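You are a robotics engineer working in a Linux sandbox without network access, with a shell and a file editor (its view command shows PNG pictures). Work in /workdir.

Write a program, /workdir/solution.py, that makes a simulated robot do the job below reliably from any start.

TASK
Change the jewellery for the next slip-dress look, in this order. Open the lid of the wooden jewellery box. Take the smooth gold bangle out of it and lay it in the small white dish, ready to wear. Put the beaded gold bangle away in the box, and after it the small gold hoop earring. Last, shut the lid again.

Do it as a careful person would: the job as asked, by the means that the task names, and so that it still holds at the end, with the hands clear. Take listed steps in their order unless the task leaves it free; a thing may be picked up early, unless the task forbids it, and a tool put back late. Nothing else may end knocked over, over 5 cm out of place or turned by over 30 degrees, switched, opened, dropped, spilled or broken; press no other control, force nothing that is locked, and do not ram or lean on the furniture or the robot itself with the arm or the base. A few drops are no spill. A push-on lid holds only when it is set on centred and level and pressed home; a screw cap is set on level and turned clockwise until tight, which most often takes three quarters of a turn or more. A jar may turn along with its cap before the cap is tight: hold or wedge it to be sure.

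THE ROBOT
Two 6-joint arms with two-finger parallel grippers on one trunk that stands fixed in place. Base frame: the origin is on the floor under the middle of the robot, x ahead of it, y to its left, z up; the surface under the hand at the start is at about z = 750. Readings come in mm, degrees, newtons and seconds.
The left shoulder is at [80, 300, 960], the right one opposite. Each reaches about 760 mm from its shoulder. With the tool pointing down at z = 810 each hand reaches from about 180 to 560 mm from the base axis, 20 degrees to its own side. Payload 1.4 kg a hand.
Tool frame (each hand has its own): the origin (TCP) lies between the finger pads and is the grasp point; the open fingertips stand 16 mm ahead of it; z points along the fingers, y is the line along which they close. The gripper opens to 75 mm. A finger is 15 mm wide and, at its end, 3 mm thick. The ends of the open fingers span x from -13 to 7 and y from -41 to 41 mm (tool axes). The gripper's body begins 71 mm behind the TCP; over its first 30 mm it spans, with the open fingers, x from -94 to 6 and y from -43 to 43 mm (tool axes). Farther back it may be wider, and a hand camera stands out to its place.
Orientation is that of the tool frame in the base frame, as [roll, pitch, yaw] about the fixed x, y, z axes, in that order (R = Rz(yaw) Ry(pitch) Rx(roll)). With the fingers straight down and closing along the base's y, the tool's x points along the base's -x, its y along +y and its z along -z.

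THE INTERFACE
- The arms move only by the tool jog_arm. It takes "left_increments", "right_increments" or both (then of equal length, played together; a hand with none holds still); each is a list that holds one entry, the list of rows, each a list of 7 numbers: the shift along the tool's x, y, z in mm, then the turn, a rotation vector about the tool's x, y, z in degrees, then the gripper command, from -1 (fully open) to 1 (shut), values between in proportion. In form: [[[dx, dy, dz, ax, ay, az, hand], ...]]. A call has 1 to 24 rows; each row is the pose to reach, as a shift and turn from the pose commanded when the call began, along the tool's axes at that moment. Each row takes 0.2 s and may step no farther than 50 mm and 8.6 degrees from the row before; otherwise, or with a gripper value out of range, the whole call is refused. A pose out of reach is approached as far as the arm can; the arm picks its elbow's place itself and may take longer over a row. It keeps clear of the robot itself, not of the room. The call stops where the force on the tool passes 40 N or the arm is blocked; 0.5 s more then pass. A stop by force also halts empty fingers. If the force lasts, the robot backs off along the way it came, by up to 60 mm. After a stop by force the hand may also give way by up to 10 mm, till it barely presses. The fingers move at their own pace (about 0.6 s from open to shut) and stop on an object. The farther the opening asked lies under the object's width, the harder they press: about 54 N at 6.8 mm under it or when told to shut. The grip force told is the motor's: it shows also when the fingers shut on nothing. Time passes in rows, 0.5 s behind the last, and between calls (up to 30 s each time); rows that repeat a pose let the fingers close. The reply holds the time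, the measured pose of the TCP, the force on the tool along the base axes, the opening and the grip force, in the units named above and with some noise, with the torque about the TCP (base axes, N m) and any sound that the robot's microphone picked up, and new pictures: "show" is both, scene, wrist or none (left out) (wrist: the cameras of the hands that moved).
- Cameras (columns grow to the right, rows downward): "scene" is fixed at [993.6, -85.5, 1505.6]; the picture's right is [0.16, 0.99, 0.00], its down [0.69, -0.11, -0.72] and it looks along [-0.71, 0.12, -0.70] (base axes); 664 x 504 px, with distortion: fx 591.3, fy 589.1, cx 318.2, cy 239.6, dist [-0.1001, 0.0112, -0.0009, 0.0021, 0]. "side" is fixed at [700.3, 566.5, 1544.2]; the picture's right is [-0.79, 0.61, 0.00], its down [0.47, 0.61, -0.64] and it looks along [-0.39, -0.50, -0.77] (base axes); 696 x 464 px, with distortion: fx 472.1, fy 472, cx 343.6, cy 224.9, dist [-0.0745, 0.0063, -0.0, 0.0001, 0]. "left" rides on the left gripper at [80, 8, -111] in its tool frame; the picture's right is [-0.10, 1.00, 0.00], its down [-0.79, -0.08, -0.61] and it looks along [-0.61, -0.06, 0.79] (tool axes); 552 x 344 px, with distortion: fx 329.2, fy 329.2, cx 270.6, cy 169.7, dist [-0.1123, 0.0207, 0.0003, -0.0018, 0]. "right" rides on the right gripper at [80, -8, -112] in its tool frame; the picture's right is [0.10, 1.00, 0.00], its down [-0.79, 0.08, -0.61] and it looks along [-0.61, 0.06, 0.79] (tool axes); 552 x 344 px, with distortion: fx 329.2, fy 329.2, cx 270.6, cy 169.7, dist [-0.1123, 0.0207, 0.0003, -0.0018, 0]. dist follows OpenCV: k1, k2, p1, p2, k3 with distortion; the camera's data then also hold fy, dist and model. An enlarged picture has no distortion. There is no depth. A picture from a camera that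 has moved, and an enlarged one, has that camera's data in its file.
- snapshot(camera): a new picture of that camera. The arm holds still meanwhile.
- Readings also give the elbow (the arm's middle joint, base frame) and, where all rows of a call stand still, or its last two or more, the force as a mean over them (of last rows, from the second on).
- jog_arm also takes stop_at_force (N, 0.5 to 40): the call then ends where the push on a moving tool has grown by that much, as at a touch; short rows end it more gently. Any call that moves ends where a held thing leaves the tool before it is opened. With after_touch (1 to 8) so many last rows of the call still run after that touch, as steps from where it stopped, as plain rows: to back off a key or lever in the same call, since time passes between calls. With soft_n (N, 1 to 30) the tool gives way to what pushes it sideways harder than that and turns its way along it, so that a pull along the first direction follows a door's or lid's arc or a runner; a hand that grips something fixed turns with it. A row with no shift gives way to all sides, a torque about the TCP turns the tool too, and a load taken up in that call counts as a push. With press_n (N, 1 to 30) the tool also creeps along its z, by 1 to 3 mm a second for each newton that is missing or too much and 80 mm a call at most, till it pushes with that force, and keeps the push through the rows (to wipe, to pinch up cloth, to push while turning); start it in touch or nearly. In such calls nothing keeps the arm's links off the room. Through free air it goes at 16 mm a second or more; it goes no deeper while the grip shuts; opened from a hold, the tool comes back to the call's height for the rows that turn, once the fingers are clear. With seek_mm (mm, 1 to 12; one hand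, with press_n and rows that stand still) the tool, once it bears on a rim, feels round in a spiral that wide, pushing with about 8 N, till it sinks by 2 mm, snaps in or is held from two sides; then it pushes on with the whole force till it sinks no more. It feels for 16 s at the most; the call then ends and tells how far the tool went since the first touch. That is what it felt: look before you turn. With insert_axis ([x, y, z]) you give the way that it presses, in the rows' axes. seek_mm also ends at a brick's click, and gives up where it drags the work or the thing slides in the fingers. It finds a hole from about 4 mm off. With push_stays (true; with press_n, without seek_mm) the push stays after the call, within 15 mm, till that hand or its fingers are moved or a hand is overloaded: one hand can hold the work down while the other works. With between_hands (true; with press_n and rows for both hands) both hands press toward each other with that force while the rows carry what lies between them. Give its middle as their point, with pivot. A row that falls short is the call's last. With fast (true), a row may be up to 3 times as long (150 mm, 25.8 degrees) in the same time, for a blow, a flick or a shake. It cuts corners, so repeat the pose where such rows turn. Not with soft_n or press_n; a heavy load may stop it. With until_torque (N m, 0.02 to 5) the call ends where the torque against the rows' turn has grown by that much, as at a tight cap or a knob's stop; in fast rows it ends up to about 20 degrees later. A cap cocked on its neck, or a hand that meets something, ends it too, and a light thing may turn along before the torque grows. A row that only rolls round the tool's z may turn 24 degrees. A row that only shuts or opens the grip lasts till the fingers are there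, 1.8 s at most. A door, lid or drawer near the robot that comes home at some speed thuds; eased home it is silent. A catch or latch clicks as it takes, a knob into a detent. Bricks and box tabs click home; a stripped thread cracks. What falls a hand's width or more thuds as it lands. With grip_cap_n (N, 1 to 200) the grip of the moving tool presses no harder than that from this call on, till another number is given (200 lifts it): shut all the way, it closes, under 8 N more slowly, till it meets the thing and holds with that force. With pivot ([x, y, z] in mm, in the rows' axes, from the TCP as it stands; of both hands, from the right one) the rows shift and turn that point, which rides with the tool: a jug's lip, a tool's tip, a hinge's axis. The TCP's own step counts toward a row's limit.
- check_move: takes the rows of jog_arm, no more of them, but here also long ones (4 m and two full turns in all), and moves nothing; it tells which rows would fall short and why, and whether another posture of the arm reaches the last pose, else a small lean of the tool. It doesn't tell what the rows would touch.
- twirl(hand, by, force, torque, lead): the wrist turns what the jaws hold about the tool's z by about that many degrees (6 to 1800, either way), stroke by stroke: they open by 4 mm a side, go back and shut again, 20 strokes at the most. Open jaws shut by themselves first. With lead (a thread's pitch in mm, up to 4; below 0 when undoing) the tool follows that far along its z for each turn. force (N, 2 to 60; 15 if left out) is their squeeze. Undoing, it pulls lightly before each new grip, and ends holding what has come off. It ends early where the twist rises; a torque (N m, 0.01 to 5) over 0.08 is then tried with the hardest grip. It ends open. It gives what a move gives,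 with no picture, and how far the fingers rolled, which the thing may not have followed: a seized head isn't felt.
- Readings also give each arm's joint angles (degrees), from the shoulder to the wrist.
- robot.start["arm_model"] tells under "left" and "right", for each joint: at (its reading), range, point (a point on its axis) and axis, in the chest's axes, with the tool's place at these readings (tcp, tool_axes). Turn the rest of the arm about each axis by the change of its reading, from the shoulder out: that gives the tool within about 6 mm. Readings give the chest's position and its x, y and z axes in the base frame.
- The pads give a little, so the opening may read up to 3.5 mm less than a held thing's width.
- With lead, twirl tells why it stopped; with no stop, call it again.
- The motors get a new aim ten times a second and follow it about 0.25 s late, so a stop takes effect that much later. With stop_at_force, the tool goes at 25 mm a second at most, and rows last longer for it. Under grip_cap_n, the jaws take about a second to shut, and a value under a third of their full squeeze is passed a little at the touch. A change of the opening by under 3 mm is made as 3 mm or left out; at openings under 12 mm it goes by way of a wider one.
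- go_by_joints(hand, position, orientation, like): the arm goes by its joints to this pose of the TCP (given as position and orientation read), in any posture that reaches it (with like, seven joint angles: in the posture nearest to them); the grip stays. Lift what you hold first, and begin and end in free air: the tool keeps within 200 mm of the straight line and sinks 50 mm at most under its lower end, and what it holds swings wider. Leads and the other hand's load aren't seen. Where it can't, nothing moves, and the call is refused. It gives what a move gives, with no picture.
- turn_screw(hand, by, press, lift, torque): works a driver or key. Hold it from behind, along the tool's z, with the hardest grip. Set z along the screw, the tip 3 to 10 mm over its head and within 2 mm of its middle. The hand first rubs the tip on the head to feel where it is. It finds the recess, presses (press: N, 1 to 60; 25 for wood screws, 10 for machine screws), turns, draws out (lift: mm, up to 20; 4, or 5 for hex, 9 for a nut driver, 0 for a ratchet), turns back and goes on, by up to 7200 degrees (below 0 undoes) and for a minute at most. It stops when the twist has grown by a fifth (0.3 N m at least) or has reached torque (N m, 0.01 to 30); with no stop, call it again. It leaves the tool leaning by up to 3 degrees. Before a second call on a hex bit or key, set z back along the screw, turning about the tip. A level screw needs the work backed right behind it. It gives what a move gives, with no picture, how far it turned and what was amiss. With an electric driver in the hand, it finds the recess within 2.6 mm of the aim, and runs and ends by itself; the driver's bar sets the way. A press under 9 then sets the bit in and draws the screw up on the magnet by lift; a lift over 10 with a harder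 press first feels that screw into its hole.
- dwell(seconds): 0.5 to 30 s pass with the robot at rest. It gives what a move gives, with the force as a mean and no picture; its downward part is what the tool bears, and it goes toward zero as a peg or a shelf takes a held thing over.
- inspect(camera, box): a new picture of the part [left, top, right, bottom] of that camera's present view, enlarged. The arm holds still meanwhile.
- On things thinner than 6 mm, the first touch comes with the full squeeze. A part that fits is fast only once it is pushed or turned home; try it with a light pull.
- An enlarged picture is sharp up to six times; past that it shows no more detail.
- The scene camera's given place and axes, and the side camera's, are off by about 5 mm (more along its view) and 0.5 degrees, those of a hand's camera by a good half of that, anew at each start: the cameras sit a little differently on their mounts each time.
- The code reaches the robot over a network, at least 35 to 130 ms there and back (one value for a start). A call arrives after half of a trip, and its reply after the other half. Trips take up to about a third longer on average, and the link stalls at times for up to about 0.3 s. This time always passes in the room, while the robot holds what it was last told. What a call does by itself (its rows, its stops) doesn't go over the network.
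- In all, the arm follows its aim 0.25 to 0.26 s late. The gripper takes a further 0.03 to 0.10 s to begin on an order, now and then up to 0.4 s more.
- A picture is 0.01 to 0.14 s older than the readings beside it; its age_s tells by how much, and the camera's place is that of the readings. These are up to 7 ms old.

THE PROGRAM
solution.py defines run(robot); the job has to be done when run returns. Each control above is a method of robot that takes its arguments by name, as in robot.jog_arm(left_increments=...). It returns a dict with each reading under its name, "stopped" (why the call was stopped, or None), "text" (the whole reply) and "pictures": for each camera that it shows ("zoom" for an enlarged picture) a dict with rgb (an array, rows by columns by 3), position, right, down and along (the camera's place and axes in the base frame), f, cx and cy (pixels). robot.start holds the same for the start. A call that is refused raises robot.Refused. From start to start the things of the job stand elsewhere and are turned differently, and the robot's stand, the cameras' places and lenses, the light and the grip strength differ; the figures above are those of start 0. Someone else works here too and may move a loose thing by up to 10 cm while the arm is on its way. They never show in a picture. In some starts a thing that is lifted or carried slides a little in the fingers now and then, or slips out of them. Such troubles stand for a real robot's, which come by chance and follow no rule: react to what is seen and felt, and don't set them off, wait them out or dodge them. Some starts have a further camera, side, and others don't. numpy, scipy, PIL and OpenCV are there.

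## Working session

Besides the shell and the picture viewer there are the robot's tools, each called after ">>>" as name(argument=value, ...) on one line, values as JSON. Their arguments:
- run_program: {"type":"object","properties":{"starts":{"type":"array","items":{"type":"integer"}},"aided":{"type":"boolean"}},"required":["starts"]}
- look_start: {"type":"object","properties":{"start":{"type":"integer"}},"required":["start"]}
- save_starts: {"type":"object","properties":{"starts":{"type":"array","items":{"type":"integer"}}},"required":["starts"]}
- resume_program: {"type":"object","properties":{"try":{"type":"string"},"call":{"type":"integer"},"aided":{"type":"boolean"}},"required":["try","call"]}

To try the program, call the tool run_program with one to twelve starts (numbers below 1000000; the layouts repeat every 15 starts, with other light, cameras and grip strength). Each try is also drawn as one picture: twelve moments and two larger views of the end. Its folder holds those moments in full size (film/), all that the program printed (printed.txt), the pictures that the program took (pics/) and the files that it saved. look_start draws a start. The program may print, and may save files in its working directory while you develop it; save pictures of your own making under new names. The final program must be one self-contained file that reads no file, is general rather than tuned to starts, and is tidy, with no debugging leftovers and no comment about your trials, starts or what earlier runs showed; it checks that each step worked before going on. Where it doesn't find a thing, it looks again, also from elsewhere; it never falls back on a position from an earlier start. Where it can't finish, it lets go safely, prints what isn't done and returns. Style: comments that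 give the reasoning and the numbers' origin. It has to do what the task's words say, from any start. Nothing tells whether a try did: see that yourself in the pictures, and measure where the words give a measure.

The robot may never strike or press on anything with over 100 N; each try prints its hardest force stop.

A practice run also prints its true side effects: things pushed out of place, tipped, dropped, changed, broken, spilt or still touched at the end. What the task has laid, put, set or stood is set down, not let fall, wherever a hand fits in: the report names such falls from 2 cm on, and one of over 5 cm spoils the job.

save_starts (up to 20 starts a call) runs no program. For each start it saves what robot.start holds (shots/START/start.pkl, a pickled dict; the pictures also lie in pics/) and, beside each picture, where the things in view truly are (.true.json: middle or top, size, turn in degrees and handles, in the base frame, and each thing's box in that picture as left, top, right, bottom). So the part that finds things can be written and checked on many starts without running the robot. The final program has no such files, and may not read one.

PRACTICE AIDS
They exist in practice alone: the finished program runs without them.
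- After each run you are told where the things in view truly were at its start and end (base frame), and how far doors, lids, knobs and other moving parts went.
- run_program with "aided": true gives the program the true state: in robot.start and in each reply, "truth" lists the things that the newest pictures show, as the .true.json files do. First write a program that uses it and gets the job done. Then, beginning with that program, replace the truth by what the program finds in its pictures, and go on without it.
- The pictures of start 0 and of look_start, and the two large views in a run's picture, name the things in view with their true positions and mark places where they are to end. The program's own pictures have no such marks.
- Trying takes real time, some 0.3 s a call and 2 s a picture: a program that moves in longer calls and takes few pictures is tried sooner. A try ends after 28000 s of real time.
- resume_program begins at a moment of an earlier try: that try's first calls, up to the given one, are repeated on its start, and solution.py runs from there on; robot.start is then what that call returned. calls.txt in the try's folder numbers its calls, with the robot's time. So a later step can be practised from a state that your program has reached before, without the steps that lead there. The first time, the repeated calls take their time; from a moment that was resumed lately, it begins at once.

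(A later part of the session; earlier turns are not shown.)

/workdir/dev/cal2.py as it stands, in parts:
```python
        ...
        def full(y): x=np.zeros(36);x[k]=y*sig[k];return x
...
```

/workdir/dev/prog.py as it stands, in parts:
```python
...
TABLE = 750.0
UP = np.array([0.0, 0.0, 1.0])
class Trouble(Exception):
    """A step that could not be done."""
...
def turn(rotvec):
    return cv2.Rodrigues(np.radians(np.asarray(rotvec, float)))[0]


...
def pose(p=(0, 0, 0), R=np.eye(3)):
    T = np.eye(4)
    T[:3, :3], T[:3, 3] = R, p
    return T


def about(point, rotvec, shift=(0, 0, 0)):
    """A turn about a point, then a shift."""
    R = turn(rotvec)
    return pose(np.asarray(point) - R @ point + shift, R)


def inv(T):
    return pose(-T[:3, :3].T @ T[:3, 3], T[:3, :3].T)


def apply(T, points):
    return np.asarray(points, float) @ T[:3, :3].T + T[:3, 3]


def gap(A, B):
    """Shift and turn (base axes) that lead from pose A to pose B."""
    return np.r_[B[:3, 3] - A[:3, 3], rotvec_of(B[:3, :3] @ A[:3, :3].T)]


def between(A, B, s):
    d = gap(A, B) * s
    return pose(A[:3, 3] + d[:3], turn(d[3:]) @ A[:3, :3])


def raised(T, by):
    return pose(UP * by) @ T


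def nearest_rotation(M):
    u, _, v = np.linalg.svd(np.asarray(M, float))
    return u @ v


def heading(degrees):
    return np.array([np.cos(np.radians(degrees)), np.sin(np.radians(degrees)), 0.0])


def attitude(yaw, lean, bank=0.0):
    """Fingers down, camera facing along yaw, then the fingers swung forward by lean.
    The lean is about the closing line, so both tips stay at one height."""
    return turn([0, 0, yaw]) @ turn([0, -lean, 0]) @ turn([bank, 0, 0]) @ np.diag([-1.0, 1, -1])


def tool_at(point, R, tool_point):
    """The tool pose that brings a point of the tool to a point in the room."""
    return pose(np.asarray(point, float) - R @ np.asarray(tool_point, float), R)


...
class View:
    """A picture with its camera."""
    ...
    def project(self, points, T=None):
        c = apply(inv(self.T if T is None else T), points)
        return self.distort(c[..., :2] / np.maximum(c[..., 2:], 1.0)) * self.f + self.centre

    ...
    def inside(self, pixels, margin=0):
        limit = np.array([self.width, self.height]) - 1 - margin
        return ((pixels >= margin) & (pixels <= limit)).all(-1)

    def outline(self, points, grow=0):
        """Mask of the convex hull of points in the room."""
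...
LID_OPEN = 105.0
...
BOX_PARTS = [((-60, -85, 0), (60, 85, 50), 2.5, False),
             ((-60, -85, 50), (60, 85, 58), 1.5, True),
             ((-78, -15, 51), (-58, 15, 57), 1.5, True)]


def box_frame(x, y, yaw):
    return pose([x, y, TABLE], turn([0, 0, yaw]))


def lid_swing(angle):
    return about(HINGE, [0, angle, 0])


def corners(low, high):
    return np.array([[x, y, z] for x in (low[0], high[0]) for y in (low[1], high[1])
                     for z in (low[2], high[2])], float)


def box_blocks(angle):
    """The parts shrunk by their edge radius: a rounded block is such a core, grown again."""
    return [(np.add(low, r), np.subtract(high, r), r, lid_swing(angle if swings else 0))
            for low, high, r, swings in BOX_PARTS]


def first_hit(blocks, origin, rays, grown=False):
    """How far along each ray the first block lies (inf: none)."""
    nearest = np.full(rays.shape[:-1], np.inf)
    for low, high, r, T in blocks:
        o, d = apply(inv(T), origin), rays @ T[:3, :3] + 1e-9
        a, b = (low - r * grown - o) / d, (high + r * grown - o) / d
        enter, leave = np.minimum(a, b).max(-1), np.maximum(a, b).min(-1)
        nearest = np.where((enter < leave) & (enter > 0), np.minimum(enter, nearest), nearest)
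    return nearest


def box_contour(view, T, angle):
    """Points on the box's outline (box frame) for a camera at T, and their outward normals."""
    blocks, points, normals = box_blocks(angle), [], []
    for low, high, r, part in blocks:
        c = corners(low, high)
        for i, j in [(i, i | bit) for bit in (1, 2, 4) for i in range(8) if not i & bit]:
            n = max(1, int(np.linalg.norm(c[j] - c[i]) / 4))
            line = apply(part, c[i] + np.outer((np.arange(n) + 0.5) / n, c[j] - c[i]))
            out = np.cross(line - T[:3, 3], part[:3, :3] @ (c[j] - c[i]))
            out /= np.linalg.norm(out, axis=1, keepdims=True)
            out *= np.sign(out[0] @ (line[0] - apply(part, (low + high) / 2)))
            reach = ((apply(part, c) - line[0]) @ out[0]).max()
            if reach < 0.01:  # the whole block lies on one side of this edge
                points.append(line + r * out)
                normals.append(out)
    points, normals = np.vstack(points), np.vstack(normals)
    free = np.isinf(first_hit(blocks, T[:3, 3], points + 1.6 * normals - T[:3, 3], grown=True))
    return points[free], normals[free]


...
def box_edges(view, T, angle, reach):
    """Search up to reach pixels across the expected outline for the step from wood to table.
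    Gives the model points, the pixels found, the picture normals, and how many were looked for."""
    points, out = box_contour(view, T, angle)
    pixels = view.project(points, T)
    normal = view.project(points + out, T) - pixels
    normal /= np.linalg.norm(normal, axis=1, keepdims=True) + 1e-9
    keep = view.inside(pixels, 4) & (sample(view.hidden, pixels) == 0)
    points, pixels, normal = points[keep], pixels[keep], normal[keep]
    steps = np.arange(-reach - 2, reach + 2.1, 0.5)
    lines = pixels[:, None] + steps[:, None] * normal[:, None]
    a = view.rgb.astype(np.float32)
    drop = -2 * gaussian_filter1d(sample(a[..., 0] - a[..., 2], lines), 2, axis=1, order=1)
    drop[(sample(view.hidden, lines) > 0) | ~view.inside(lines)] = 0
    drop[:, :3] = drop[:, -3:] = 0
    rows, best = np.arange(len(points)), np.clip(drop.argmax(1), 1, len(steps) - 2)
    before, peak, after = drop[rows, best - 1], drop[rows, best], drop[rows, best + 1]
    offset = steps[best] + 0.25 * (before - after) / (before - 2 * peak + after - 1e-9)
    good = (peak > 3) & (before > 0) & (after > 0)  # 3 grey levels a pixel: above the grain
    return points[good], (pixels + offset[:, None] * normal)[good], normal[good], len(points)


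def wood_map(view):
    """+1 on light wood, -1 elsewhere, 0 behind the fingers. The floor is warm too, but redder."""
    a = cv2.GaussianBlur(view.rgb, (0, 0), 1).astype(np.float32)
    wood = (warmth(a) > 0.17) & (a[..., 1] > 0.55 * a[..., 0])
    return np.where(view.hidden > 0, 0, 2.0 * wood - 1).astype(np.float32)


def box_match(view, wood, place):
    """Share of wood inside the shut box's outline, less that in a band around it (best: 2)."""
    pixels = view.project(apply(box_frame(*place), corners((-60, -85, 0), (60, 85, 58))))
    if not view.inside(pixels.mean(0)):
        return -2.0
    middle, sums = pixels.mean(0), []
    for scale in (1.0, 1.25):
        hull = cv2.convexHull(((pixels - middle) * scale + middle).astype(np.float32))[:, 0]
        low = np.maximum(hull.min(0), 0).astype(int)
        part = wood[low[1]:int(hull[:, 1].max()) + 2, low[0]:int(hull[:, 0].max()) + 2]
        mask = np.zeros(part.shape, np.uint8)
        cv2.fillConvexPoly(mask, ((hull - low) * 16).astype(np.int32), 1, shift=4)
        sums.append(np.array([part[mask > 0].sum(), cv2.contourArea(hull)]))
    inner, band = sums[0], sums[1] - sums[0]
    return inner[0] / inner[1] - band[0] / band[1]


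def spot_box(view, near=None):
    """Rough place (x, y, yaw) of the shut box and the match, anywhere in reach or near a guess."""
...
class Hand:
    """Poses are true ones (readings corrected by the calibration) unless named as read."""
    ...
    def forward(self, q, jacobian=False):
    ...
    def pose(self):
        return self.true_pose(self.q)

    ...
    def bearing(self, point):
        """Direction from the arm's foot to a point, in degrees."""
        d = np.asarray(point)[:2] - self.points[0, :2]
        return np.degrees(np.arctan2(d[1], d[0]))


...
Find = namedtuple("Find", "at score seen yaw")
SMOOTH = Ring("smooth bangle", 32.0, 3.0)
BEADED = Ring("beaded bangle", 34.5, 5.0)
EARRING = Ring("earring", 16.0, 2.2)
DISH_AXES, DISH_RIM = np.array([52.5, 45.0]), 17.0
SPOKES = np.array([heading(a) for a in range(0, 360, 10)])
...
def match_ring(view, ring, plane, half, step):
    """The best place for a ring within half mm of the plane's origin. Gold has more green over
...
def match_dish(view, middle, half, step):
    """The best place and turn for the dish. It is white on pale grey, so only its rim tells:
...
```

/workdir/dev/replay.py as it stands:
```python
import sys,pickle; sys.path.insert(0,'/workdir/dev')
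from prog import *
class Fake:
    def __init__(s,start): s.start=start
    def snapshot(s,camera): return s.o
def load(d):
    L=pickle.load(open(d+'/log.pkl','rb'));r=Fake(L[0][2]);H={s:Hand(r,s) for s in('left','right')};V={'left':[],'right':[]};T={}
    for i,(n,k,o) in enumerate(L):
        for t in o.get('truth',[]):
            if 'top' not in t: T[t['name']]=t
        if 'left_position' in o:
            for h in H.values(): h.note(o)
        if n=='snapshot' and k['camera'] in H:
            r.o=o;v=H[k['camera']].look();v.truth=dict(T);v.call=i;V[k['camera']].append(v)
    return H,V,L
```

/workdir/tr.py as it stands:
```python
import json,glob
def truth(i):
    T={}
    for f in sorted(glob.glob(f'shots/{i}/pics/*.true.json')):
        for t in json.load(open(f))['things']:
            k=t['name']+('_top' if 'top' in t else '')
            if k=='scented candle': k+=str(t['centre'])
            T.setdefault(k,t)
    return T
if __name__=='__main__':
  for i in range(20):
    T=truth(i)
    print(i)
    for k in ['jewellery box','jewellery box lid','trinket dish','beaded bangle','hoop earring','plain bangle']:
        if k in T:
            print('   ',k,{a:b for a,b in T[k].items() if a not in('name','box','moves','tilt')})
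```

```bash
cd /workdir && cat > /tmp/fit2.py <<'E'
import sys,glob; sys.path.insert(0,'/workdir/dev')
from replay import *
from scipy.optimize import least_squares
np.set_printoptions(precision=1,suppress=True,linewidth=200)
D=pickle.load(open('/tmp/obs.pkl','rb'))
def feats(h,q):
    T,J=h.forward(q,True);p=T[:3,:3]@[-40,0,-120.]
    return J[2]+np.radians(np.cross(J[3:].T,p))[:,2]
K=np.array([0,.17,.05,.55,.3,0]);J0=np.array([0,-7,-4,0,0,0])
def tool(h,q,Jz,x,sag):
    q=q+x[:6]-K*(sag+np.array([0,x[12],x[12],x[13],x[13],0]))*Jz+x[15:21]*(q-h.q0)/57
    return about(h.points[0],[x[10],x[11],0],UP*x[9])@h.forward(q)
def cam(h,v,x,sag): return tool(h,v.q,v.Jz,x,sag)@about([5,0,14.],x[6:9],h.mount_shift)@h.mount
def res(item,x,sag,SP,use=True):
    d,h,E,P,c=item;r=[];B=box_frame(c[0],c[1],0)
    for v,p,u,n in E: r.append(((v.project(apply(B,p),cam(h,v,x,sag))-u)*n).sum(1)/2.5)
    if use:
        for v,p,u,name,yaw in P:
            if name=='hoop earring': p=p+.8*heading(yaw)
            r.append((v.project(p,cam(h,v,x,sag))-u)/1.2)
    return np.r_[np.concatenate(r),x/SP]
for d,h,E,P,c in D:
    for e in E+P: e[0].Jz=feats(h,e[0].q)
def solve(item,sag,SP,use):
    x=np.zeros(21)
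    for it in range(3):
        r=res(item,x,sag,SP,use);J=np.transpose([res(item,x+.001*e,sag,SP,use)-r for e in np.eye(21)])/.001;x=x-np.linalg.solve(J.T@J,J.T@r)
    r=res(item,x,sag,SP,use);return x,r@r,np.linalg.slogdet(J.T@J*np.outer(SP,SP))[1]
base=[2,2,2,2,2,4,.3,.3,.3]
e=1e-3
for name,sag,SP in (('nosag',0,base+[3,.5,.5,e,e,e]+[e]*6),('sag',1,base+[3,.5,.5,e,e,e]+[e]*6),('sag notilt',1,base+[3,.1,.1,e,e,e]+[e]*6),('sag scale',1,base+[3,.1,.1,.5,.5,e]+[e]*6),('sag scale tilt',1,base+[3,.5,.5,.5,.5,e]+[e]*6),('gain',1,base+[2,.1,.1,.3,.3,e]+[.5]*6),('gain tilt',1,base+[2,.4,.4,.3,.3,e]+[.5]*6)):
    SP=np.array(SP);tot=0;ld=0;Z=[];X=[]
    for item in D:
        x,c,l=solve(item,sag,SP,True);tot+=c;ld+=l;X.append(x)
        xb=solve(item,sag,SP,False)[0];h=item[1];v,p=item[3][-1][:2]
        q=h.solve(tool_at(p,attitude(h.bearing(p),15),[2,0,16]),v.q)[0];Z.append([tool(h,q,feats(h,q),y,sag)[2,3]-h.forward(q)[2,3] for y in(x,xb)])
    Z=np.array(Z);print(name,'chi2 %.0f evid %.0f'%(tot,tot+ld),'\n   all',Z[:,0],'\n   box',Z[:,1]);print('  ',np.round(np.mean(X,0)*10),np.round(np.std(X,0)*10))
E
python3 /tmp/fit2.py
```

```text
nosag chi2 1487 evid 2222 
   all [ 7.6  1.3  2.3  1.   8.4 -2.6  5.5  0.2  0.2 -0.2  1.3  4.1  4.8  2.8  5.  -2.7] 
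   box [10.1 -0.9 -0.3  2.4  3.7 -3.6  2.4 -1.3 -2.2 -0.4 -0.9  3.1 -4.   3.3  9.  -3.9]
   [-1.  4.  3.  0. -2.  3.  0. -0.  0. 17.  3. -7.  0.  0.  0. -0.  0.  0. -0. -0.  0.] [ 8. 13.  6. 11. 14. 23.  2.  2.  1. 35.  6. 14.  0.  0.  0.  0.  0.  0.  0.  0.  0.]
sag chi2 1190 evid 1923 
   all [ 5.1  0.4  2.7 -0.8  5.9 -0.5  6.1  1.2 -0.5  1.   2.5  2.5  4.5  0.6  2.3 -4.2] 
   box [ 9.9 -1.8  2.4 -1.5  4.2 -1.2  5.4  0.6 -0.3  1.6  1.7  2.7 -2.7 -0.4  6.9 -6.7]
   [-2. -9. -0.  1. -0.  2.  0.  1.  0.  2.  2. -6. -0.  0.  0. -0. -0.  0. -0. -0.  0.] [ 8. 14.  4. 11. 14. 22.  2.  2.  1. 32.  4. 14.  0.  0.  0.  0.  0.  0.  0.  0.  0.]
sag notilt chi2 1603 evid 2302 
   all [ 8.2 -1.3  2.6  0.2  4.2 -0.5  5.1  1.2 -1.   1.   2.5  2.9  0.8 -0.2  3.9 -4.2] 
   box [ 7.3 -1.8  2.1 -0.4  3.4 -1.1  4.1  1.2 -0.8  1.4  1.8  2.9 -1.9 -0.8  4.6 -5.1]
   [ -2. -13.  -2.   3.  -0.   1.   0.   1.   0.   5.   0.  -0.   0.   0.   0.  -0.  -0.   0.  -0.   0.   0.] [ 9.  6.  5. 14. 14. 23.  2.  2.  1. 19.  1.  2.  0.  0.  0.  0.  0.  0.  0.  0.  0.]
sag scale chi2 1387 evid 2124 
   all [ 9.6 -1.3  2.6  1.1  4.6 -1.3  5.2  1.7 -1.6  0.3  2.6  3.1  1.8 -0.3  3.1 -3.1] 
   box [ 9.4 -1.7  1.9  1.3  4.1 -4.1  6.6 -0.1 -2.2  0.2  1.4  3.  -2.5 -1.3  3.3 -3. ]
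   [ -2. -12.  -2.   3.  -0.   1.  -0.   1.   0.   5.   0.  -1.  -0.   1.   0.  -0.  -0.   0.  -0.   0.   0.] [ 9. 18. 11. 18. 14. 23.  2.  3.  1. 14.  1.  1.  6.  7.  0.  0.  0.  0.  0.  0.  0.]
sag scale tilt chi2 1010 evid 1778 
   all [ 9.6  0.4  2.4  0.3  7.3 -1.5  6.6  1.2 -1.6  0.1  2.2  2.4  3.3  0.4  1.7 -2.6] 
   box [11.7 -1.7  2.1  0.1  4.8 -3.9  7.4 -0.5 -1.4  0.6  1.4  2.8 -3.  -0.8  5.4 -4.4]
   [-2. -7. -1.  2. -0.  2.  0.  1.  0.  3.  3. -6. -1.  1.  0. -0.  0.  0. -0. -0.  0.] [ 8. 29.  9. 16. 14. 22.  2.  2.  1. 19.  4. 14.  6.  6.  0.  0.  0.  0.  0.  0.  0.]
gain chi2 607 evid 1456 
   all [ 8.8 -1.2  2.4  0.3  4.8 -2.2  5.   1.3 -2.1  0.1  2.2  3.4  1.5 -0.   2.2 -3.1] 
   box [10.  -2.4  1.8  0.1  4.8 -4.4  6.6  0.1 -3.   0.1  1.3  3.6 -2.7 -1.5  4.  -4.1]
   [ -0. -11.  -6.   6.  -0.   1.  -0.   1.   0.  -1.   0.  -0.   0.   1.   0.  -3.  -1.  -0.  -1.  -3.  -0.] [ 6. 16. 19. 23. 14. 23.  2.  2.  1.  6.  1.  0.  1.  3.  0.  8.  7.  2.  3.  3.  1.]
gain tilt chi2 521 evid 1387 
   all [ 6.4  0.2  2.9  0.3  6.7 -2.   5.6  1.4 -0.9  0.1  2.5  3.1  4.7  0.4  0.5 -2.1] 
   box [ 9.9 -2.2  1.9 -0.4  4.7 -4.3  6.6  0.1 -2.3  0.2  1.3  3.5 -2.8 -1.2  4.3 -4.3]
   [ -0. -10.  -4.   5.  -1.   2.   0.   1.   0.  -2.   1.  -3.  -0.   1.   0.  -3.  -1.   1.  -0.  -3.   0.] [ 6. 17. 17. 22. 14. 22.  2.  1.  1.  5.  4.  3.  1.  2.  0.  8.  6.  2.  2.  3.  1.]
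```

```bash
cd /workdir && cat > /tmp/fit3.py <<'E'
import sys,glob; sys.path.insert(0,'/workdir/dev')
from replay import *
from scipy.optimize import minimize
np.set_printoptions(precision=2,suppress=True,linewidth=200)
D=pickle.load(open('/tmp/obs.pkl','rb'))
def feats(h,q):
    T,J=h.forward(q,True);p=T[:3,:3]@[-40,0,-120.]
    return J[2]+np.radians(np.cross(J[3:].T,p))[:,2]
G=dict(off=6,mount=3,z=1,tilt=2,sag=4,gain=6,h1=12,h2=12,h3=12,shift=3,play=2);I={};n=0
for k,m in G.items(): I[k]=slice(n,n+m);n+=m
def cam(h,v,x):
    r=np.radians(v.q);q=v.q+x[I['off']]-np.r_[0,x[I['sag']],0]*v.Jz+x[I['gain']]*(v.q-h.q0)/57
    for k in(1,2,3): c=x[I['h%d'%k]];q=q+c[:6]*np.sin(k*r)+c[6:]*np.cos(k*r)
    q=q-np.r_[0,0,0,x[I['play']],0]*np.tanh(v.Jz/.1)
    return about(h.points[0],[*x[I['tilt']],0],UP*x[I['z']])@h.forward(q)@about([5,0,14.],x[I['mount']],h.mount_shift+x[I['shift']])@h.mount
def res(item,x):
    d,h,E,P,c=item;r=[];B=box_frame(c[0],c[1],0)
    for v,p,u,nn in E: r.append(((v.project(apply(B,p),cam(h,v,x))-u)*nn).sum(1)/1.2)
    for v,p,u,name,yaw in P:
        if name=='hoop earring': p=p+.8*heading(yaw)
        r.append((v.project(p,cam(h,v,x))-u)/1.0)
    return np.concatenate(r)
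for d,h,E,P,c in D:
    for e in E+P: e[0].Jz=feats(h,e[0].q)
Lin=[]
for item in D:
    x=np.zeros(n);S=np.ones(n)*.01;S[:6]=3;S[I['gain']]=.5;x[I['sag']]=[.17,.05,.5,.3]
    for it in range(3):
        r=res(item,x);J=np.transpose([res(item,x+.001*e)-r for e in np.eye(n)])/.001
        if it<2: x=x-np.linalg.solve(J.T@J+np.diag(1/S**2),J.T@r)
    y=J@x-r;Lin.append((J.T@J,J.T@y,y@y,len(y)))
def evid(S,mu):
    t=0
    for A,b,c,m in Lin:
        c=c-2*mu@b+mu@A@mu;b=(b-A@mu)*S;M=A*np.outer(S,S)+np.eye(n);t+=c-b@np.linalg.solve(M,b)+np.linalg.slogdet(M)[1]
    return t
def fit(groups):
    def build(p):
        S=np.zeros(n);mu=np.zeros(n);mu[I['sag']]=p[:4];mu[I['play']]=p[4] if 'play' in groups else 0
        for g,s in zip(groups,p[5:]): S[I[g]]=abs(s)*(np.abs(p[:4]) if g=='sag' else 1)
        return S,mu
    f=minimize(lambda p:evid(*build(p)),np.r_[.17,.05,.5,.3,0,np.ones(len(groups))*.5],method='BFGS',options={'maxiter':40})
    print('%.0f'%f.fun,f.x[:5],dict(zip(groups,np.abs(f.x[5:]).round(2).tolist())))
print(sum(l[3] for l in Lin))
for g in ('off mount','off mount gain','off mount h1','off mount h2','off mount h3','off mount h1 h2','off mount gain z tilt sag','off mount h1 h2 h3 z tilt sag shift play'): fit(g.split())
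E
time python3 /tmp/fit3.py
```

```text
3705
5084 [0.21 0.09 0.49 0.15 0.  ] {'off': 1.48, 'mount': 0.34}
2375 [ 0.19  0.12  0.63 -0.07  0.  ] {'off': 2.2, 'mount': 0.26, 'gain': 0.89}
2291 [0.22 0.22 0.49 0.17 0.  ] {'off': 2.3, 'mount': 0.25, 'h1': 0.82}
2304 [0.22 0.23 0.47 0.36 0.  ] {'off': 2.33, 'mount': 0.26, 'h2': 0.37}
2351 [0.22 0.23 0.44 0.5  0.  ] {'off': 2.31, 'mount': 0.27, 'h3': 0.26}
2284 [0.21 0.21 0.51 0.23 0.  ] {'off': 2.3, 'mount': 0.26, 'h1': 0.67, 'h2': 0.21}
2198 [0.14 0.17 0.63 0.02 0.  ] {'off': 1.8, 'mount': 0.23, 'gain': 0.77, 'z': 8.75, 'tilt': 0.66, 'sag': 0.89}
2110 [ 0.16  0.18  0.52  1.1  -0.07] {'off': 1.88, 'mount': 0.17, 'h1': 0.59, 'h2': 0.0, 'h3': 0.06, 'z': 4.37, 'tilt': 0.64, 'sag': 0.32, 'shift': 0.76, 'play': 0.16}
real	0m24.284s
user	0m24.168s
sys	0m0.124s
```

```bash
cd /workdir && cat > /tmp/a.py <<'E'
import sys,pickle,glob,time; sys.path.insert(0,'/workdir/dev'); sys.path.insert(0,'/workdir')
from replay import *
from tr import truth
np.set_printoptions(precision=1,suppress=True,linewidth=170)
for i in range(20):
    st=pickle.load(open(f'shots/{i}/start.pkl','rb'));T=truth(i)
    if i==0:
        h=Hand(Fake(st),'left');print(apply(inv(h.tool0),h.points),h.axes)
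    s=''
    for cam in ('scene','side'):
        if cam not in st['pictures']: continue
        v=View(st['pictures'][cam])
        for name,ring in (('trinket dish',None),('beaded bangle',BEADED),('hoop earring',EARRING)):
            if name not in T: s+='|   none   ';continue
            mid=[450,-200 if ring is EARRING else 200,750+(ring.wire if ring else 0)]
            f=match_ring(v,ring,pose(mid),260,2) if ring else match_dish(v,mid,260,3)
            e=np.linalg.norm(f.at[:2]-T[name]['centre'][:2]);s+='| %s %.2f '%('%4d'%e if e<40 else '  --',f.score*f.seen)
    print('%2d'%i,s)
E
python3 /tmp/a.py; grep -h -i -E "sound|hear|micro" -r runs/006_start3/printed.txt | head -3
```

```text
[[ 338.2   -1.   -36.2]
 [ 318.    -1.2  -76.9]
 [ 197.9   -2.4 -312. ]
 [ -44.    -0.5 -240.3]
 [ -83.5    0.2 -166.3]
 [ -44.     0.  -131. ]] [[ 0.  0. -1.]
 [-0.  1.  0.]
 [-0.  1.  0.]
 [-0.  1.  0.]
 [ 1.  0.  0.]
 [-0.  0.  1.]]
 0 |    5 0.92 |    3 0.56 |    1 0.60 |   -- 0.24 |    7 0.67 |   11 0.52 
 1 |   12 0.80 |   11 0.68 |   12 0.52 |   12 0.82 |   15 0.64 |    9 0.63 
 2 |    5 0.65 |    5 0.58 |    6 0.42 |    4 0.87 |    3 0.63 |    4 0.40 
 3 |   12 0.82 |   12 0.55 |   13 0.51 |    2 0.54 |    2 0.56 |    3 0.52 
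 4 |   10 0.92 |    9 0.38 |    7 0.59 |    7 0.41 |    7 0.57 |    4 0.57 
 5 |   18 0.88 |   20 0.47 |   12 0.55 |    4 0.84 |    2 0.34 |    4 0.55 
 6 |    6 0.91 |    8 0.60 |    7 0.60 |    4 0.87 |    7 0.66 |    5 0.57 
 7 |    7 0.84 |    7 0.59 |    6 0.54 |    9 0.82 |   13 0.63 |    7 0.61 
 8 |    8 0.86 |    9 0.62 |    7 0.66 |    3 0.82 |    4 0.61 |    4 0.56 
 9 |    3 0.80 |    4 0.41 |    5 0.57 |   11 0.31 |    8 0.65 |   13 0.39 
10 |    5 0.87 |    4 0.61 |    5 0.62 |    2 0.88 |    0 0.59 |    1 0.46 
11 |    7 0.75 |    8 0.65 |    7 0.57 |    2 0.86 |    5 0.63 |    2 0.56 
12 |   19 0.88 |   18 0.50 |   16 0.57 |   13 0.83 |    7 0.67 |    8 0.51 
13 |   11 0.83 |    8 0.54 |    8 0.65 |    2 0.84 |    2 0.59 |    6 0.54 
14 |    6 0.88 |    8 0.42 |    6 0.59 |    6 0.34 |   -- 0.07 |    3 0.27 
15 |    4 0.57 |    8 0.44 |   11 0.53 |    4 0.91 |    1 0.47 |    3 0.63 
16 |    8 0.87 |    8 0.57 |   12 0.67 |    6 0.77 |    7 0.70 |   10 0.20 
17 |    4 0.74 |    5 0.55 |    8 0.39 |    4 0.87 |    3 0.53 |    4 0.49 
18 |    8 0.88 |    9 0.61 |    9 0.61 |   -- 0.27 |    8 0.60 |    7 0.48 
19 |   14 0.87 |   13 0.48 |   17 0.51 |    5 0.81 |    7 0.69 |    4 0.56 
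```

```bash
cd /workdir/dev && mkdir -p old && cp p3_hand.py p2_box.py p5_job.py p4_things.py old/ && git init -q /workdir/dev 2>/dev/null; mv p4_things.py p3_things.py && rm p3_hand.py && python3 - <<'E'
s=open('p2_box.py').read()
s=s.replace('''             ((-78, -15, 51), (-58, 15, 57), 1.5, True)]
''','''             ((-78, -15, 51), (-58, 15, 57), 1.5, True)]
INSIDE, BOX_FLOOR, BOX_RIM = np.array([54.0, 79.0]), 6.0, 50.0  # half sizes and heights
WALLS = [((-60, -85, 0), (-54, 85, 50)), ((54, -85, 0), (60, 85, 50)),
         ((-60, -85, 0), (60, -79, 50)), ((-60, 79, 0), (60, 85, 50))]
''')
s=s.replace('''def first_hit(''','''def box_obstacles(frame, angle):
    """The hollow box with its lid, as blocks in the room."""
    parts = [(np.array(low), np.array(high), 0, np.eye(4)) for low, high in WALLS]
    return [(low, high, r, frame @ T) for low, high, r, T in parts + box_blocks(angle)[1:]]


def clearance(blocks, points):
    """The least distance from the points to the blocks."""
    least = np.inf
    for low, high, r, T in blocks:
        local = apply(inv(T), points)
        outside = np.maximum(np.maximum(low - local, local - high), 0)
        least = min(least, np.sqrt((outside ** 2).sum(-1).min()) - r)
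    return least


def first_hit(''')
i=s.index("def box_match")
s=s[:i]+'''def spot_box(view, angle, near=None):
    """Rough place (x, y, yaw) of the box, anywhere in reach or near a guess, and its match: the
    share of wood inside its outline less that in a band around it (2 at best)."""
    middle = np.r_[(480, 0) if near is None else near[:2], TABLE]
    scale = min(1, np.linalg.norm(middle - view.T[:3, 3]) / view.f[0] / 3)  # 3 mm a pixel will do
    wood = cv2.resize(wood_map(view), None, fx=scale, fy=scale, interpolation=cv2.INTER_AREA)
    parts = np.array([apply(T, corners(low - r, high + r))
                      for low, high, r, T in box_blocks(angle)[:2]])

    def match(place):
        pixels = (view.project(apply(box_frame(*place), parts)) + 0.5) * scale - 0.5
        if not view.inside(pixels[0].mean(0) / scale):
            return -2.0
        mask = np.zeros(wood.shape, np.uint8)
        for part in np.clip(pixels, -2000, 2000):
            cv2.fillConvexPoly(mask, cv2.convexHull((part * 16).astype(np.int32)), 1, shift=4)
        band = cv2.dilate(mask, np.ones((11, 11), np.uint8)) > mask
        return wood[mask > 0].mean() - (wood[band].mean() if band.any() else 1)

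    if near is None:
        grid = [(x, y, yaw) for x in range(320, 660, 30) for y in range(-300, 301, 30)
                for yaw in (-45, 0, 45)]
    else:  # someone may have moved it by 100 mm
        grid = [np.add(near, (x, y, yaw)) for x in range(-120, 121, 20)
                for y in range(-120, 121, 20) for yaw in (-25, 0, 25)]
    start = np.array(max(grid, key=match), float)
    fit = minimize(lambda place: -match(place), start, method="Nelder-Mead",
                   options={"initial_simplex": start + np.vstack([np.zeros(3), 12 * np.eye(3)]),
                            "xatol": 0.5, "fatol": 0.002})
    x, y, yaw = fit.x
    return np.array([x, y, (yaw + 90) % 180 - 90]), -fit.fun
'''
s=s.replace("def box_contour(view, T, angle):","def box_contour(T, angle):").replace("points, out = box_contour(view, T, angle)","points, out = box_contour(T, angle)")
s=s.replace('''    """Points on the box's outline (box frame) for a camera at T, and their outward normals."""
    blocks, points, normals = box_blocks(angle), [], []
    for low, high, r, part in blocks:''','''    """Points on the box's outline (box frame) for a camera at T, their outward normals, and
    whether they swing with the lid."""
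    blocks, points, normals, swings = box_blocks(angle), [], [], []
    for (low, high, r, part), spec in zip(blocks, BOX_PARTS):''')
s=s.replace('''                normals.append(out)
''','''                normals.append(out)
                swings += [spec[3]] * n
''')
s=s.replace("    return points[free], normals[free]\n","    return points[free], normals[free], np.array(swings)[free]\n")
s=s.replace('''    Gives the model points, the pixels found, the picture normals, and how many were looked for."""
    points, out = box_contour(T, angle)''','''    Gives the outline's points in view, whether each swings with the lid, the pixel found for it,
    the outline's normal there, and whether the step was clear."""
    points, out, swings = box_contour(T, angle)''')
s=s.replace("    points, pixels, normal = points[keep], pixels[keep], normal[keep]","    points, swings, pixels, normal = points[keep], swings[keep], pixels[keep], normal[keep]")
s=s.replace("    return points[good], (pixels + offset[:, None] * normal)[good], normal[good], len(points)","    return points, swings, pixels + np.where(good, offset, 0)[:, None] * normal, normal, good")
open('p2_box.py','w').write(s)
E
cat > p4_hand.py <<'E'


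# ---------------------------------------------------------------------------------------------
# One arm with its gripper and camera
# ---------------------------------------------------------------------------------------------

FULL_OPENING = 75.0
# A finger in the tool's axes, as the hand cameras show it: z, far edge x, thickness. The near
# edge runs straight at x = 6, so its end is the lowest point of a hand that leans forward.
FINGER = [(16, -4, 3), (-8, -23, 6), (-48, -55, 22), (-71, -94, 24)]
TIP = np.array([6.0, 0.0, 16.0])
TIP_MARK = (5.0, 1.5, 14.0)  # middle of a tip's last 40 square pixels: x, y past the pad, z
# Behind the fingers: the gripper's body, the wrist's two motors, the camera and its stalk.
HAND_PARTS = [((-94, -43, -101), (6, 43, -71)), ((-78, -34, -140), (-10, 34, -101)),
              ((-118, -45, -275), (-5, 45, -140)), ((62, -24, -130), (98, 24, -94)),
              ((-10, -12, -140), (62, 12, -112))]
# Friction leaves each joint behind its command, in the way it last moved. These degrees are two
# thirds of that lag: making up for all of it would overshoot.
JOINT_LAG = np.array([0.07, 0.5, 0.47, 0.25, 0.2, 0.2])
# The joints give under the hand's weight: degrees for each mm that a degree would lower it.
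SAG = np.array([0, 0.2, 0.2, 0.5, 0.3, 0])
# What calibration estimates, with the spread expected of each.
SPREAD = np.r_[15, 15, 5, 0.1,  # the box: x, y, yaw (these take up the first joint's zero), lid
               0.01, 2, 2, 2, 2, 3.5,  # zero errors of the joints
               np.full(12, 0.65),  # their errors that go with the sine and cosine of the angle
               4, 0.5, 0.5,  # height and two tilts of the arm's foot
               0.25, 0.25, 0.25,  # turn of the camera on its mount
               0.3]  # share by which the sag differs from SAG
BOX, LID, ZERO, SINE, COSINE, FOOT, MOUNT, SOFT = np.split(np.arange(len(SPREAD)),
                                                           [3, 4, 10, 16, 22, 25, 28])
PLAY = np.array([0.5, 0.5, 0.5, 0.12, 0.12, 0.12])  # left over in each single view: mm, degrees


def surface(low, high, spacing=14.0):
    """Points all over the faces of a block."""
    lines = [np.linspace(a, b, int((b - a) / spacing) + 2) for a, b in zip(low, high)]
    points = np.stack(np.meshgrid(*lines), -1).reshape(-1, 3)
    return points[((points == low) | (points == high)).any(1)]


HAND_BODY = np.vstack([surface(low, high, 14 if high[2] > -140 else 22) for low, high in HAND_PARTS])


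def hand_points(opening):
    """Points on the hand, close enough together that no wall of the box fits between them."""
    z = np.linspace(16, -71, 12)
    far, thick = (np.interp(-z, -np.array(FINGER)[:, 0], np.array(FINGER)[:, k]) for k in (1, 2))
    return np.vstack([HAND_BODY] + [np.c_[6 + s * (far - 6), sign * (opening / 2 + thick), z]
                                    for s in (0, 0.25, 0.5, 0.75, 1) for sign in (-1, 1)])


def tip_pixel(bright, guess):
    """Middle of the last 40 dark square pixels of a finger; a middle doesn't shift with blur."""
    u, v = np.round(guess).astype(int)
    window = bright[v - 30:v + 34, u - 36:u + 36]
    dark = window < (np.percentile(window, 4) + np.percentile(window, 75)) / 2
    labels = cv2.connectedComponents(dark.astype(np.uint8))[1]
    rows, columns = np.nonzero(labels == np.bincount(labels[-1], labels[-1] > 0).argmax())
    u, v = u - 36 + int(columns[rows <= rows.min() + 2].mean()), v - 30 + rows.min()
    window = bright[v - 4:v + 10, u - 12:u + 13].astype(float)
    high, low = np.median(window[:3]), np.percentile(window, 4)
    cover = np.clip((high - window) / max(high - low, 1), 0, 1)
    cover[cover < 0.12] = 0
    per_row = cover.sum(1)
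    cover *= np.clip((40 - np.cumsum(per_row) + per_row) / (per_row + 1e-6), 0, 1)[:, None]
    rows, columns = np.indices(cover.shape)
    total = cover.sum() + 1e-9
    return np.array([(cover * columns).sum() / total + u - 12, (cover * rows).sum() / total + v - 4])


class Hand:
    """Poses are true ones (readings corrected by the calibration) unless named as read."""

    def __init__(self, robot, side):
        self.robot, self.side = robot, side
        model = robot.start["arm_model"][side]
        real = [i for i, axis in enumerate(model["axis"]) if np.linalg.norm(axis) > 0.5]
        chest = pose(robot.start["chest position"],
                     nearest_rotation(np.transpose(robot.start["chest axes"])))
        self.q0, self.limits = np.array(model["at"])[real], np.array(model["range"])[real]
        self.points = apply(chest, np.array(model["point"])[real])
        self.axes = np.array(model["axis"])[real] @ chest[:3, :3].T
        self.axes /= np.linalg.norm(self.axes, axis=1, keepdims=True)
        self.tool0 = chest @ pose(model["tcp"], nearest_rotation(np.transpose(model["tool_axes"])))
        self.weighs_at = apply(self.tool0, [-40, 0, -120])  # about the middle of the hand
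        self.state, self.covariance = np.zeros(len(SPREAD)), np.diag(SPREAD ** 2.0)
        self.q, self.way, self.grip = self.q0, np.zeros(6), -1.0
        self.load = np.zeros((0, 3))  # points of what it holds, in the tool's axes
        self.note(robot.start)
        self.home = pose([-60, 0, 40]) @ self.read
        self.mount = inv(self.read) @ View(robot.start["pictures"][side]).T
        self.mount_shift = np.zeros(3)

    # --- kinematics

    def chain(self, q):
        """The motion of the last link from its place at the start, and the joints' axes."""
        T, points, axes = np.eye(4), [], []
        for point, axis, angle in zip(self.points, self.axes, q - self.q0):
            points.append(apply(T, point))
            axes.append(T[:3, :3] @ axis)
            T = T @ about(point, axis * angle)
        return T, np.array(points), np.array(axes)

    def forward(self, q):
        return self.chain(q)[0] @ self.tool0

    def solve(self, T, q):
        """Joint angles for a pose as read, and the error left (mm; a degree counts as 3 mm)."""
        weight = np.array([1, 1, 1, 3, 3, 3.0])
        for _ in range(20):
            now, points, axes = self.chain(q)
            now = now @ self.tool0
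            error = gap(now, T) * weight
            if np.abs(error).max() < 0.02:
                break
            J = np.hstack([np.radians(np.cross(axes, now[:3, 3] - points)), axes]).T * weight[:, None]
            step = np.linalg.solve(J.T @ J + 0.02 * np.eye(6), J.T @ error)
            q = np.clip(q + step * min(1, 25 / np.abs(step).max()), *self.limits.T)
        return q, np.linalg.norm(error)

    def misreading(self, q, state):
        """True joint angles less their readings."""
        T, points, axes = self.chain(q)
        lift = np.radians(np.cross(axes, apply(T, self.weighs_at) - points))[:, 2]
        return (state[ZERO] + state[SINE] * np.sin(np.radians(q))
                + state[COSINE] * np.cos(np.radians(q)) - (1 + state[SOFT]) * SAG * lift)

    def foot(self, state):
        height, roll, pitch = state[FOOT]
        return about(self.points[0], [roll, pitch, 0], UP * height)

    def true_pose(self, q, state):
        return self.foot(state) @ self.forward(q + self.misreading(q, state))

    def joints_for(self, T, q):
        """Joint readings, near q, at which the tool truly stands at T, and the error left."""
        true, error = self.solve(inv(self.foot(self.state)) @ T, q)
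        q = true - self.misreading(true, self.state)
        return true - self.misreading(q, self.state), error

    def reaches(self, *poses):
        """In reach with room to spare: a nearly straight elbow follows its commands badly."""
        q = self.q0
        for T in poses:
            q, error = self.joints_for(T, q)
            spare = np.minimum(q - self.limits[:, 0], self.limits[:, 1] - q)
            if error > 0.5 or (spare < [4, 4, 26, 4, 4, 4]).any():
                return False
        return True

    @property
    def pose(self):
        return self.true_pose(self.q, self.state)

    def bearing(self, point):
        """Direction from the arm's foot to a point, in degrees."""
        d = np.asarray(point)[:2] - self.points[0, :2]
        return np.degrees(np.arctan2(d[1], d[0]))

    # --- the box, as this arm has measured it

    @property
    def box(self):
        return box_frame(*self.state[BOX])

    @property
    def lid(self):
        return float(np.clip(self.state[LID[0]], 0, LID_OPEN))

    @property
    def obstacles(self):
        return box_obstacles(self.box, self.lid)

    def doubt_box(self, shift, yaw, lid):
        """Allow for the box and its lid having moved by about this much."""
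        self.covariance[:4, :4] += np.diag(np.square([shift, shift, yaw, lid]))

    def room(self, *poses, opening=None):
        """How far the hand and its load stay from the box at these poses."""
        body = np.vstack([hand_points(self.opening if opening is None else opening), self.load])
        return clearance(self.obstacles, np.vstack([apply(T, body) for T in poses]))

    # --- motion

    def note(self, reply):
        angles = reply[self.side + "_orientation"]
        self.read = pose(reply[self.side + "_position"],
                         Rotation.from_euler("xyz", angles, degrees=True).as_matrix())
        self.q = self.solve(self.read, self.q)[0]
        self.opening, self.stopped = reply[self.side + "_opening"], reply.get("stopped")

    def jog(self, rows, **options):
        rows = [[float(v) for v in row] + [float(self.grip)] for row in rows]
        self.note(self.robot.jog_arm(**{self.side + "_increments": [rows]}, **options))
        if self.stopped:
            self.way = np.zeros(6)
            raise Trouble("the %s arm was stopped: %s" % (self.side, self.stopped))

    def move(self, *poses, step=30.0):
        """Go straight from pose to pose, at most step mm a row. Each joint is commanded ahead by
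        its friction lag, so that it comes to rest on target."""
        path, last, q = [], self.pose, self.q
        for T in poses:
            d, ahead = gap(last, T), self.joints_for(T, q)[0]
            # Joints trail unequally, so fast ones would bend the path: 6 degrees a row at most.
            turned = max(np.linalg.norm(d[3:]), np.abs(ahead - q).max())
            n = int(max(np.linalg.norm(d[:3]) / step, turned / 6.0)) + 1
            path += [between(last, T, (i + 1) / n) for i in range(n)]
            last, q = T, ahead
        while path:
            q, rows = self.q, [np.zeros(6)]
            commanded = inv(self.forward(q + JOINT_LAG * self.way))
            while path and len(rows) < 24:
                ahead = self.joints_for(path[0], q)[0]
                way = np.clip(self.way + (ahead - q) / 0.15, -1, 1)
                row = gap(np.eye(4), commanded @ self.forward(ahead + JOINT_LAG * way))
                d = row - rows[-1]
                part = max(np.linalg.norm(d[:3]) / 48, np.linalg.norm(d[3:]) / 8.2)  # row limits
                if part > 1:
                    rows.append(rows[-1] + d / part)
                else:
                    rows.append(row)
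                    q, self.way = ahead, way
                    path.pop(0)
            self.jog(rows[1:] + rows[-1:])

    def settle(self, T, step=20.0):
        """Move to T and correct; friction allows no better than about 2 mm."""
        for _ in range(3):
            self.move(T, step=step)
            if np.linalg.norm(gap(self.pose, T)[:3]) < 2.0:
                break

    def travel(self, T):
        """Go to T by the lowest way that keeps off the box and over the flat things on the table:
        straight, or else with the ends raised or drawn back toward the robot."""
        here = self.pose
        margin = min(15, self.room(here) - 1, self.room(T) - 1)
        for height, back in [(None, 0), (100, 0), (100, 50), (110, 100), (160, 50), (160, 120),
                             (215, 0), (215, 100)]:
            way = [T]
            if height:
                way = [pose([-back * (end[0, 3] > 300), 0, max(0, TABLE + height - end[2, 3])]) @ end
                       for end in (here, T)] + way
            steps = [between(a, b, s) for a, b in zip([here] + way, way)
                     for s in np.linspace(0, 1, int(np.linalg.norm(gap(a, b)) / 12) + 2)]
            if self.room(*steps) >= margin and self.reaches(*way[:-1]):
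                return self.move(*way, step=22.0 if len(self.load) else 30.0)
        raise Trouble("the %s arm finds no free way" % self.side)

    def set_fingers(self, opening, force=200, rows=3):
        self.grip = 1 - 2 * opening / FULL_OPENING
        self.jog(np.zeros((rows, 6)), grip_cap_n=force)
        return self.opening

    # --- the hand's camera

    def camera_pose(self, q, state):
        """The mount's turn is taken about the fingertips, whose place in the picture is known."""
        return (self.true_pose(q, state)
                @ about([TIP_MARK[0], 0, TIP_MARK[2]], state[MOUNT], self.mount_shift) @ self.mount)

    def place_view(self, view):
        """Give a picture its calibrated camera, and mark what the hand itself hides."""
        view.T, view.blocks = self.camera_pose(view.q, self.state), self.obstacles
        tool = self.true_pose(view.q, self.state)
        view.hidden = view.outline(apply(tool, corners((-94, -75, -75), (7, 75, -55))))
        for sign in (-1, 1):
            for pair in zip(FINGER, FINGER[1:]):
                points = [(x, sign * (view.opening / 2 + y), z) for z, far, thick in pair
                          for x in (6, far) for y in (0, thick)]
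                view.hidden |= view.outline(apply(tool, points), grow=3)
        if len(view.load):
            view.hidden |= view.outline(apply(tool, view.load), grow=8)
        return view

    def look(self):
        view = View(self.robot.snapshot(camera=self.side)["pictures"][self.side])
        view.q = self.solve(view.T @ inv(self.mount), self.q)[0]
        view.opening, view.load = self.opening, self.load
        return self.place_view(view)

    def aim(self, target, R, distance, above=10.0):
        """A pose that shows the target so many degrees above the picture's middle, which is
        clear of the fingers."""
        ray = self.mount[:3, :3] @ turn([above, 0, 0]) @ UP
        return tool_at(target, R, self.mount[:3, 3] + distance * ray)

    def find_mount(self, views):
        """Where the camera truly sits, from where it sees the two fingertips. The fingers stay
        put while the background changes, so the brightest of all pictures shows them cleanly."""
        bright = np.max([view.rgb.max(-1) for view in views], 0)
        view, half = views[0], views[0].opening / 2 + TIP_MARK[1]
        tips = np.array([[TIP_MARK[0], sign * half, TIP_MARK[2]] for sign in (-1, 1)])
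        rays = view.rays([tip_pixel(bright, p) for p in view.project(tips, self.mount)], self.mount)
        across = [np.eye(3) - np.outer(d, d) / (d @ d) for d in rays]
        place = np.linalg.solve(sum(across), across[0] @ tips[0] + across[1] @ tips[1])
        shift = place - self.mount[:3, 3]
        if np.linalg.norm(across[0] @ (place - tips[0])) < 1.5 and np.linalg.norm(shift) < 16:
            self.mount_shift = shift

    def fit_box(self, view, start, reaches):
        """Fit box, lid and calibration to the box's outline in one view, from a first guess at
        box and lid: a step of a Kalman filter. Gives the share of the outline that agrees (of
        box or lid, whichever is worse), the new state and its covariance."""
        n = len(self.state)

        def camera(x):  # in the box's frame; the last six numbers are this view's own play
            T = self.camera_pose(view.q, x[:n])
            return inv(box_frame(*x[BOX])) @ about(T[:3, 3], x[n + 3:], x[n:n + 3]) @ T

        prior = np.r_[self.state, np.zeros(6)]
        stiffness = np.linalg.inv(block_diag(self.covariance, np.diag(PLAY ** 2)))
        x = np.r_[start, prior[4:]]
        for reach in reaches:
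            angle = x[LID[0]]
            points, swings, pixels, normals, found = box_edges(view, camera(x), angle, reach)
            if found.sum() < 25:
                return 0.0, None, None

            def misfit(x):
                swung = apply(lid_swing(x[LID[0]] - angle), points)
                seen = view.project(np.where(swings[:, None], swung, points), camera(x))
                return ((seen - pixels) * normals).sum(1)

            J = np.transpose([misfit(x + 0.01 * e) for e in np.eye(n + 6)] - misfit(x)) / 0.01
            for _ in range(3):
                r = misfit(x)
                # Neighbouring points err alike, so each counts as if it were 1.5 pixels unsure.
                weight = found / (1 + (r / (reach / 4)) ** 2) / 1.5 ** 2
                H = stiffness + J.T @ (J * weight[:, None])
                x = x - np.linalg.solve(H, J.T @ (weight * r) + stiffness @ (x - prior))
        agrees = found & (np.abs(misfit(x)) < 1.2)
        share = min(agrees[part].mean() for part in (swings, ~swings) if part.sum() >= 12)
        view.fit = (share, len(agrees), swings.sum(), x[n:], pixels, agrees)  # DEV
        return share, x[:n], np.linalg.inv(H)[:n, :n]

    def see_box(self, view, lids=()):
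        """Bring box, lid and calibration up to date from a view; False if it doesn't show the box.
        lids: other angles to try where the lid isn't as expected."""
        share, state, covariance = self.fit_box(view, self.state[:4], (9, 6, 4, 3, 3))
        if share < 0.7:
            # Perhaps it isn't where it was: search for it, with no trust in the old place.
            trust = self.covariance.copy()
            self.doubt_box(60, 20, 30 if len(lids) else 0)
            spots = [(*spot_box(view, lid, self.state[BOX]), lid) for lid in (self.lid, *lids)]
            for place, match, lid in sorted(spots, key=lambda spot: -spot[1])[:2]:
                other = self.fit_box(view, np.r_[place, lid], (12, 8, 5, 3, 3))
                if other[0] > share + 0.12:
                    share, state, covariance = other
            self.covariance = trust
        if share < 0.55:
            return False
        self.state, self.covariance = state, covariance
        self.place_view(view)
        return True
E
cat > p5_job.py <<'E'


# ---------------------------------------------------------------------------------------------
# The job
# ---------------------------------------------------------------------------------------------

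DISH = "dish"
TAB = np.array([-72.0, 0.0, 54.0])  # the point of the lid's tab that is gripped (box frame)
TAB_WIDTH = 30.0
# A ring is taken by its wall, one finger inside: the bangles are too wide for the gripper.
# hand; the tool's lean and yaw; side: +1 or -1, along the tool's y from the grip to the ring's middle.
Grasp = namedtuple("Grasp", "hand lean yaw side")


def opening_for(ring):
    """9 mm of air on each side of the wire covers the errors of sight and motion."""
    return 2 * ring.wire + 18


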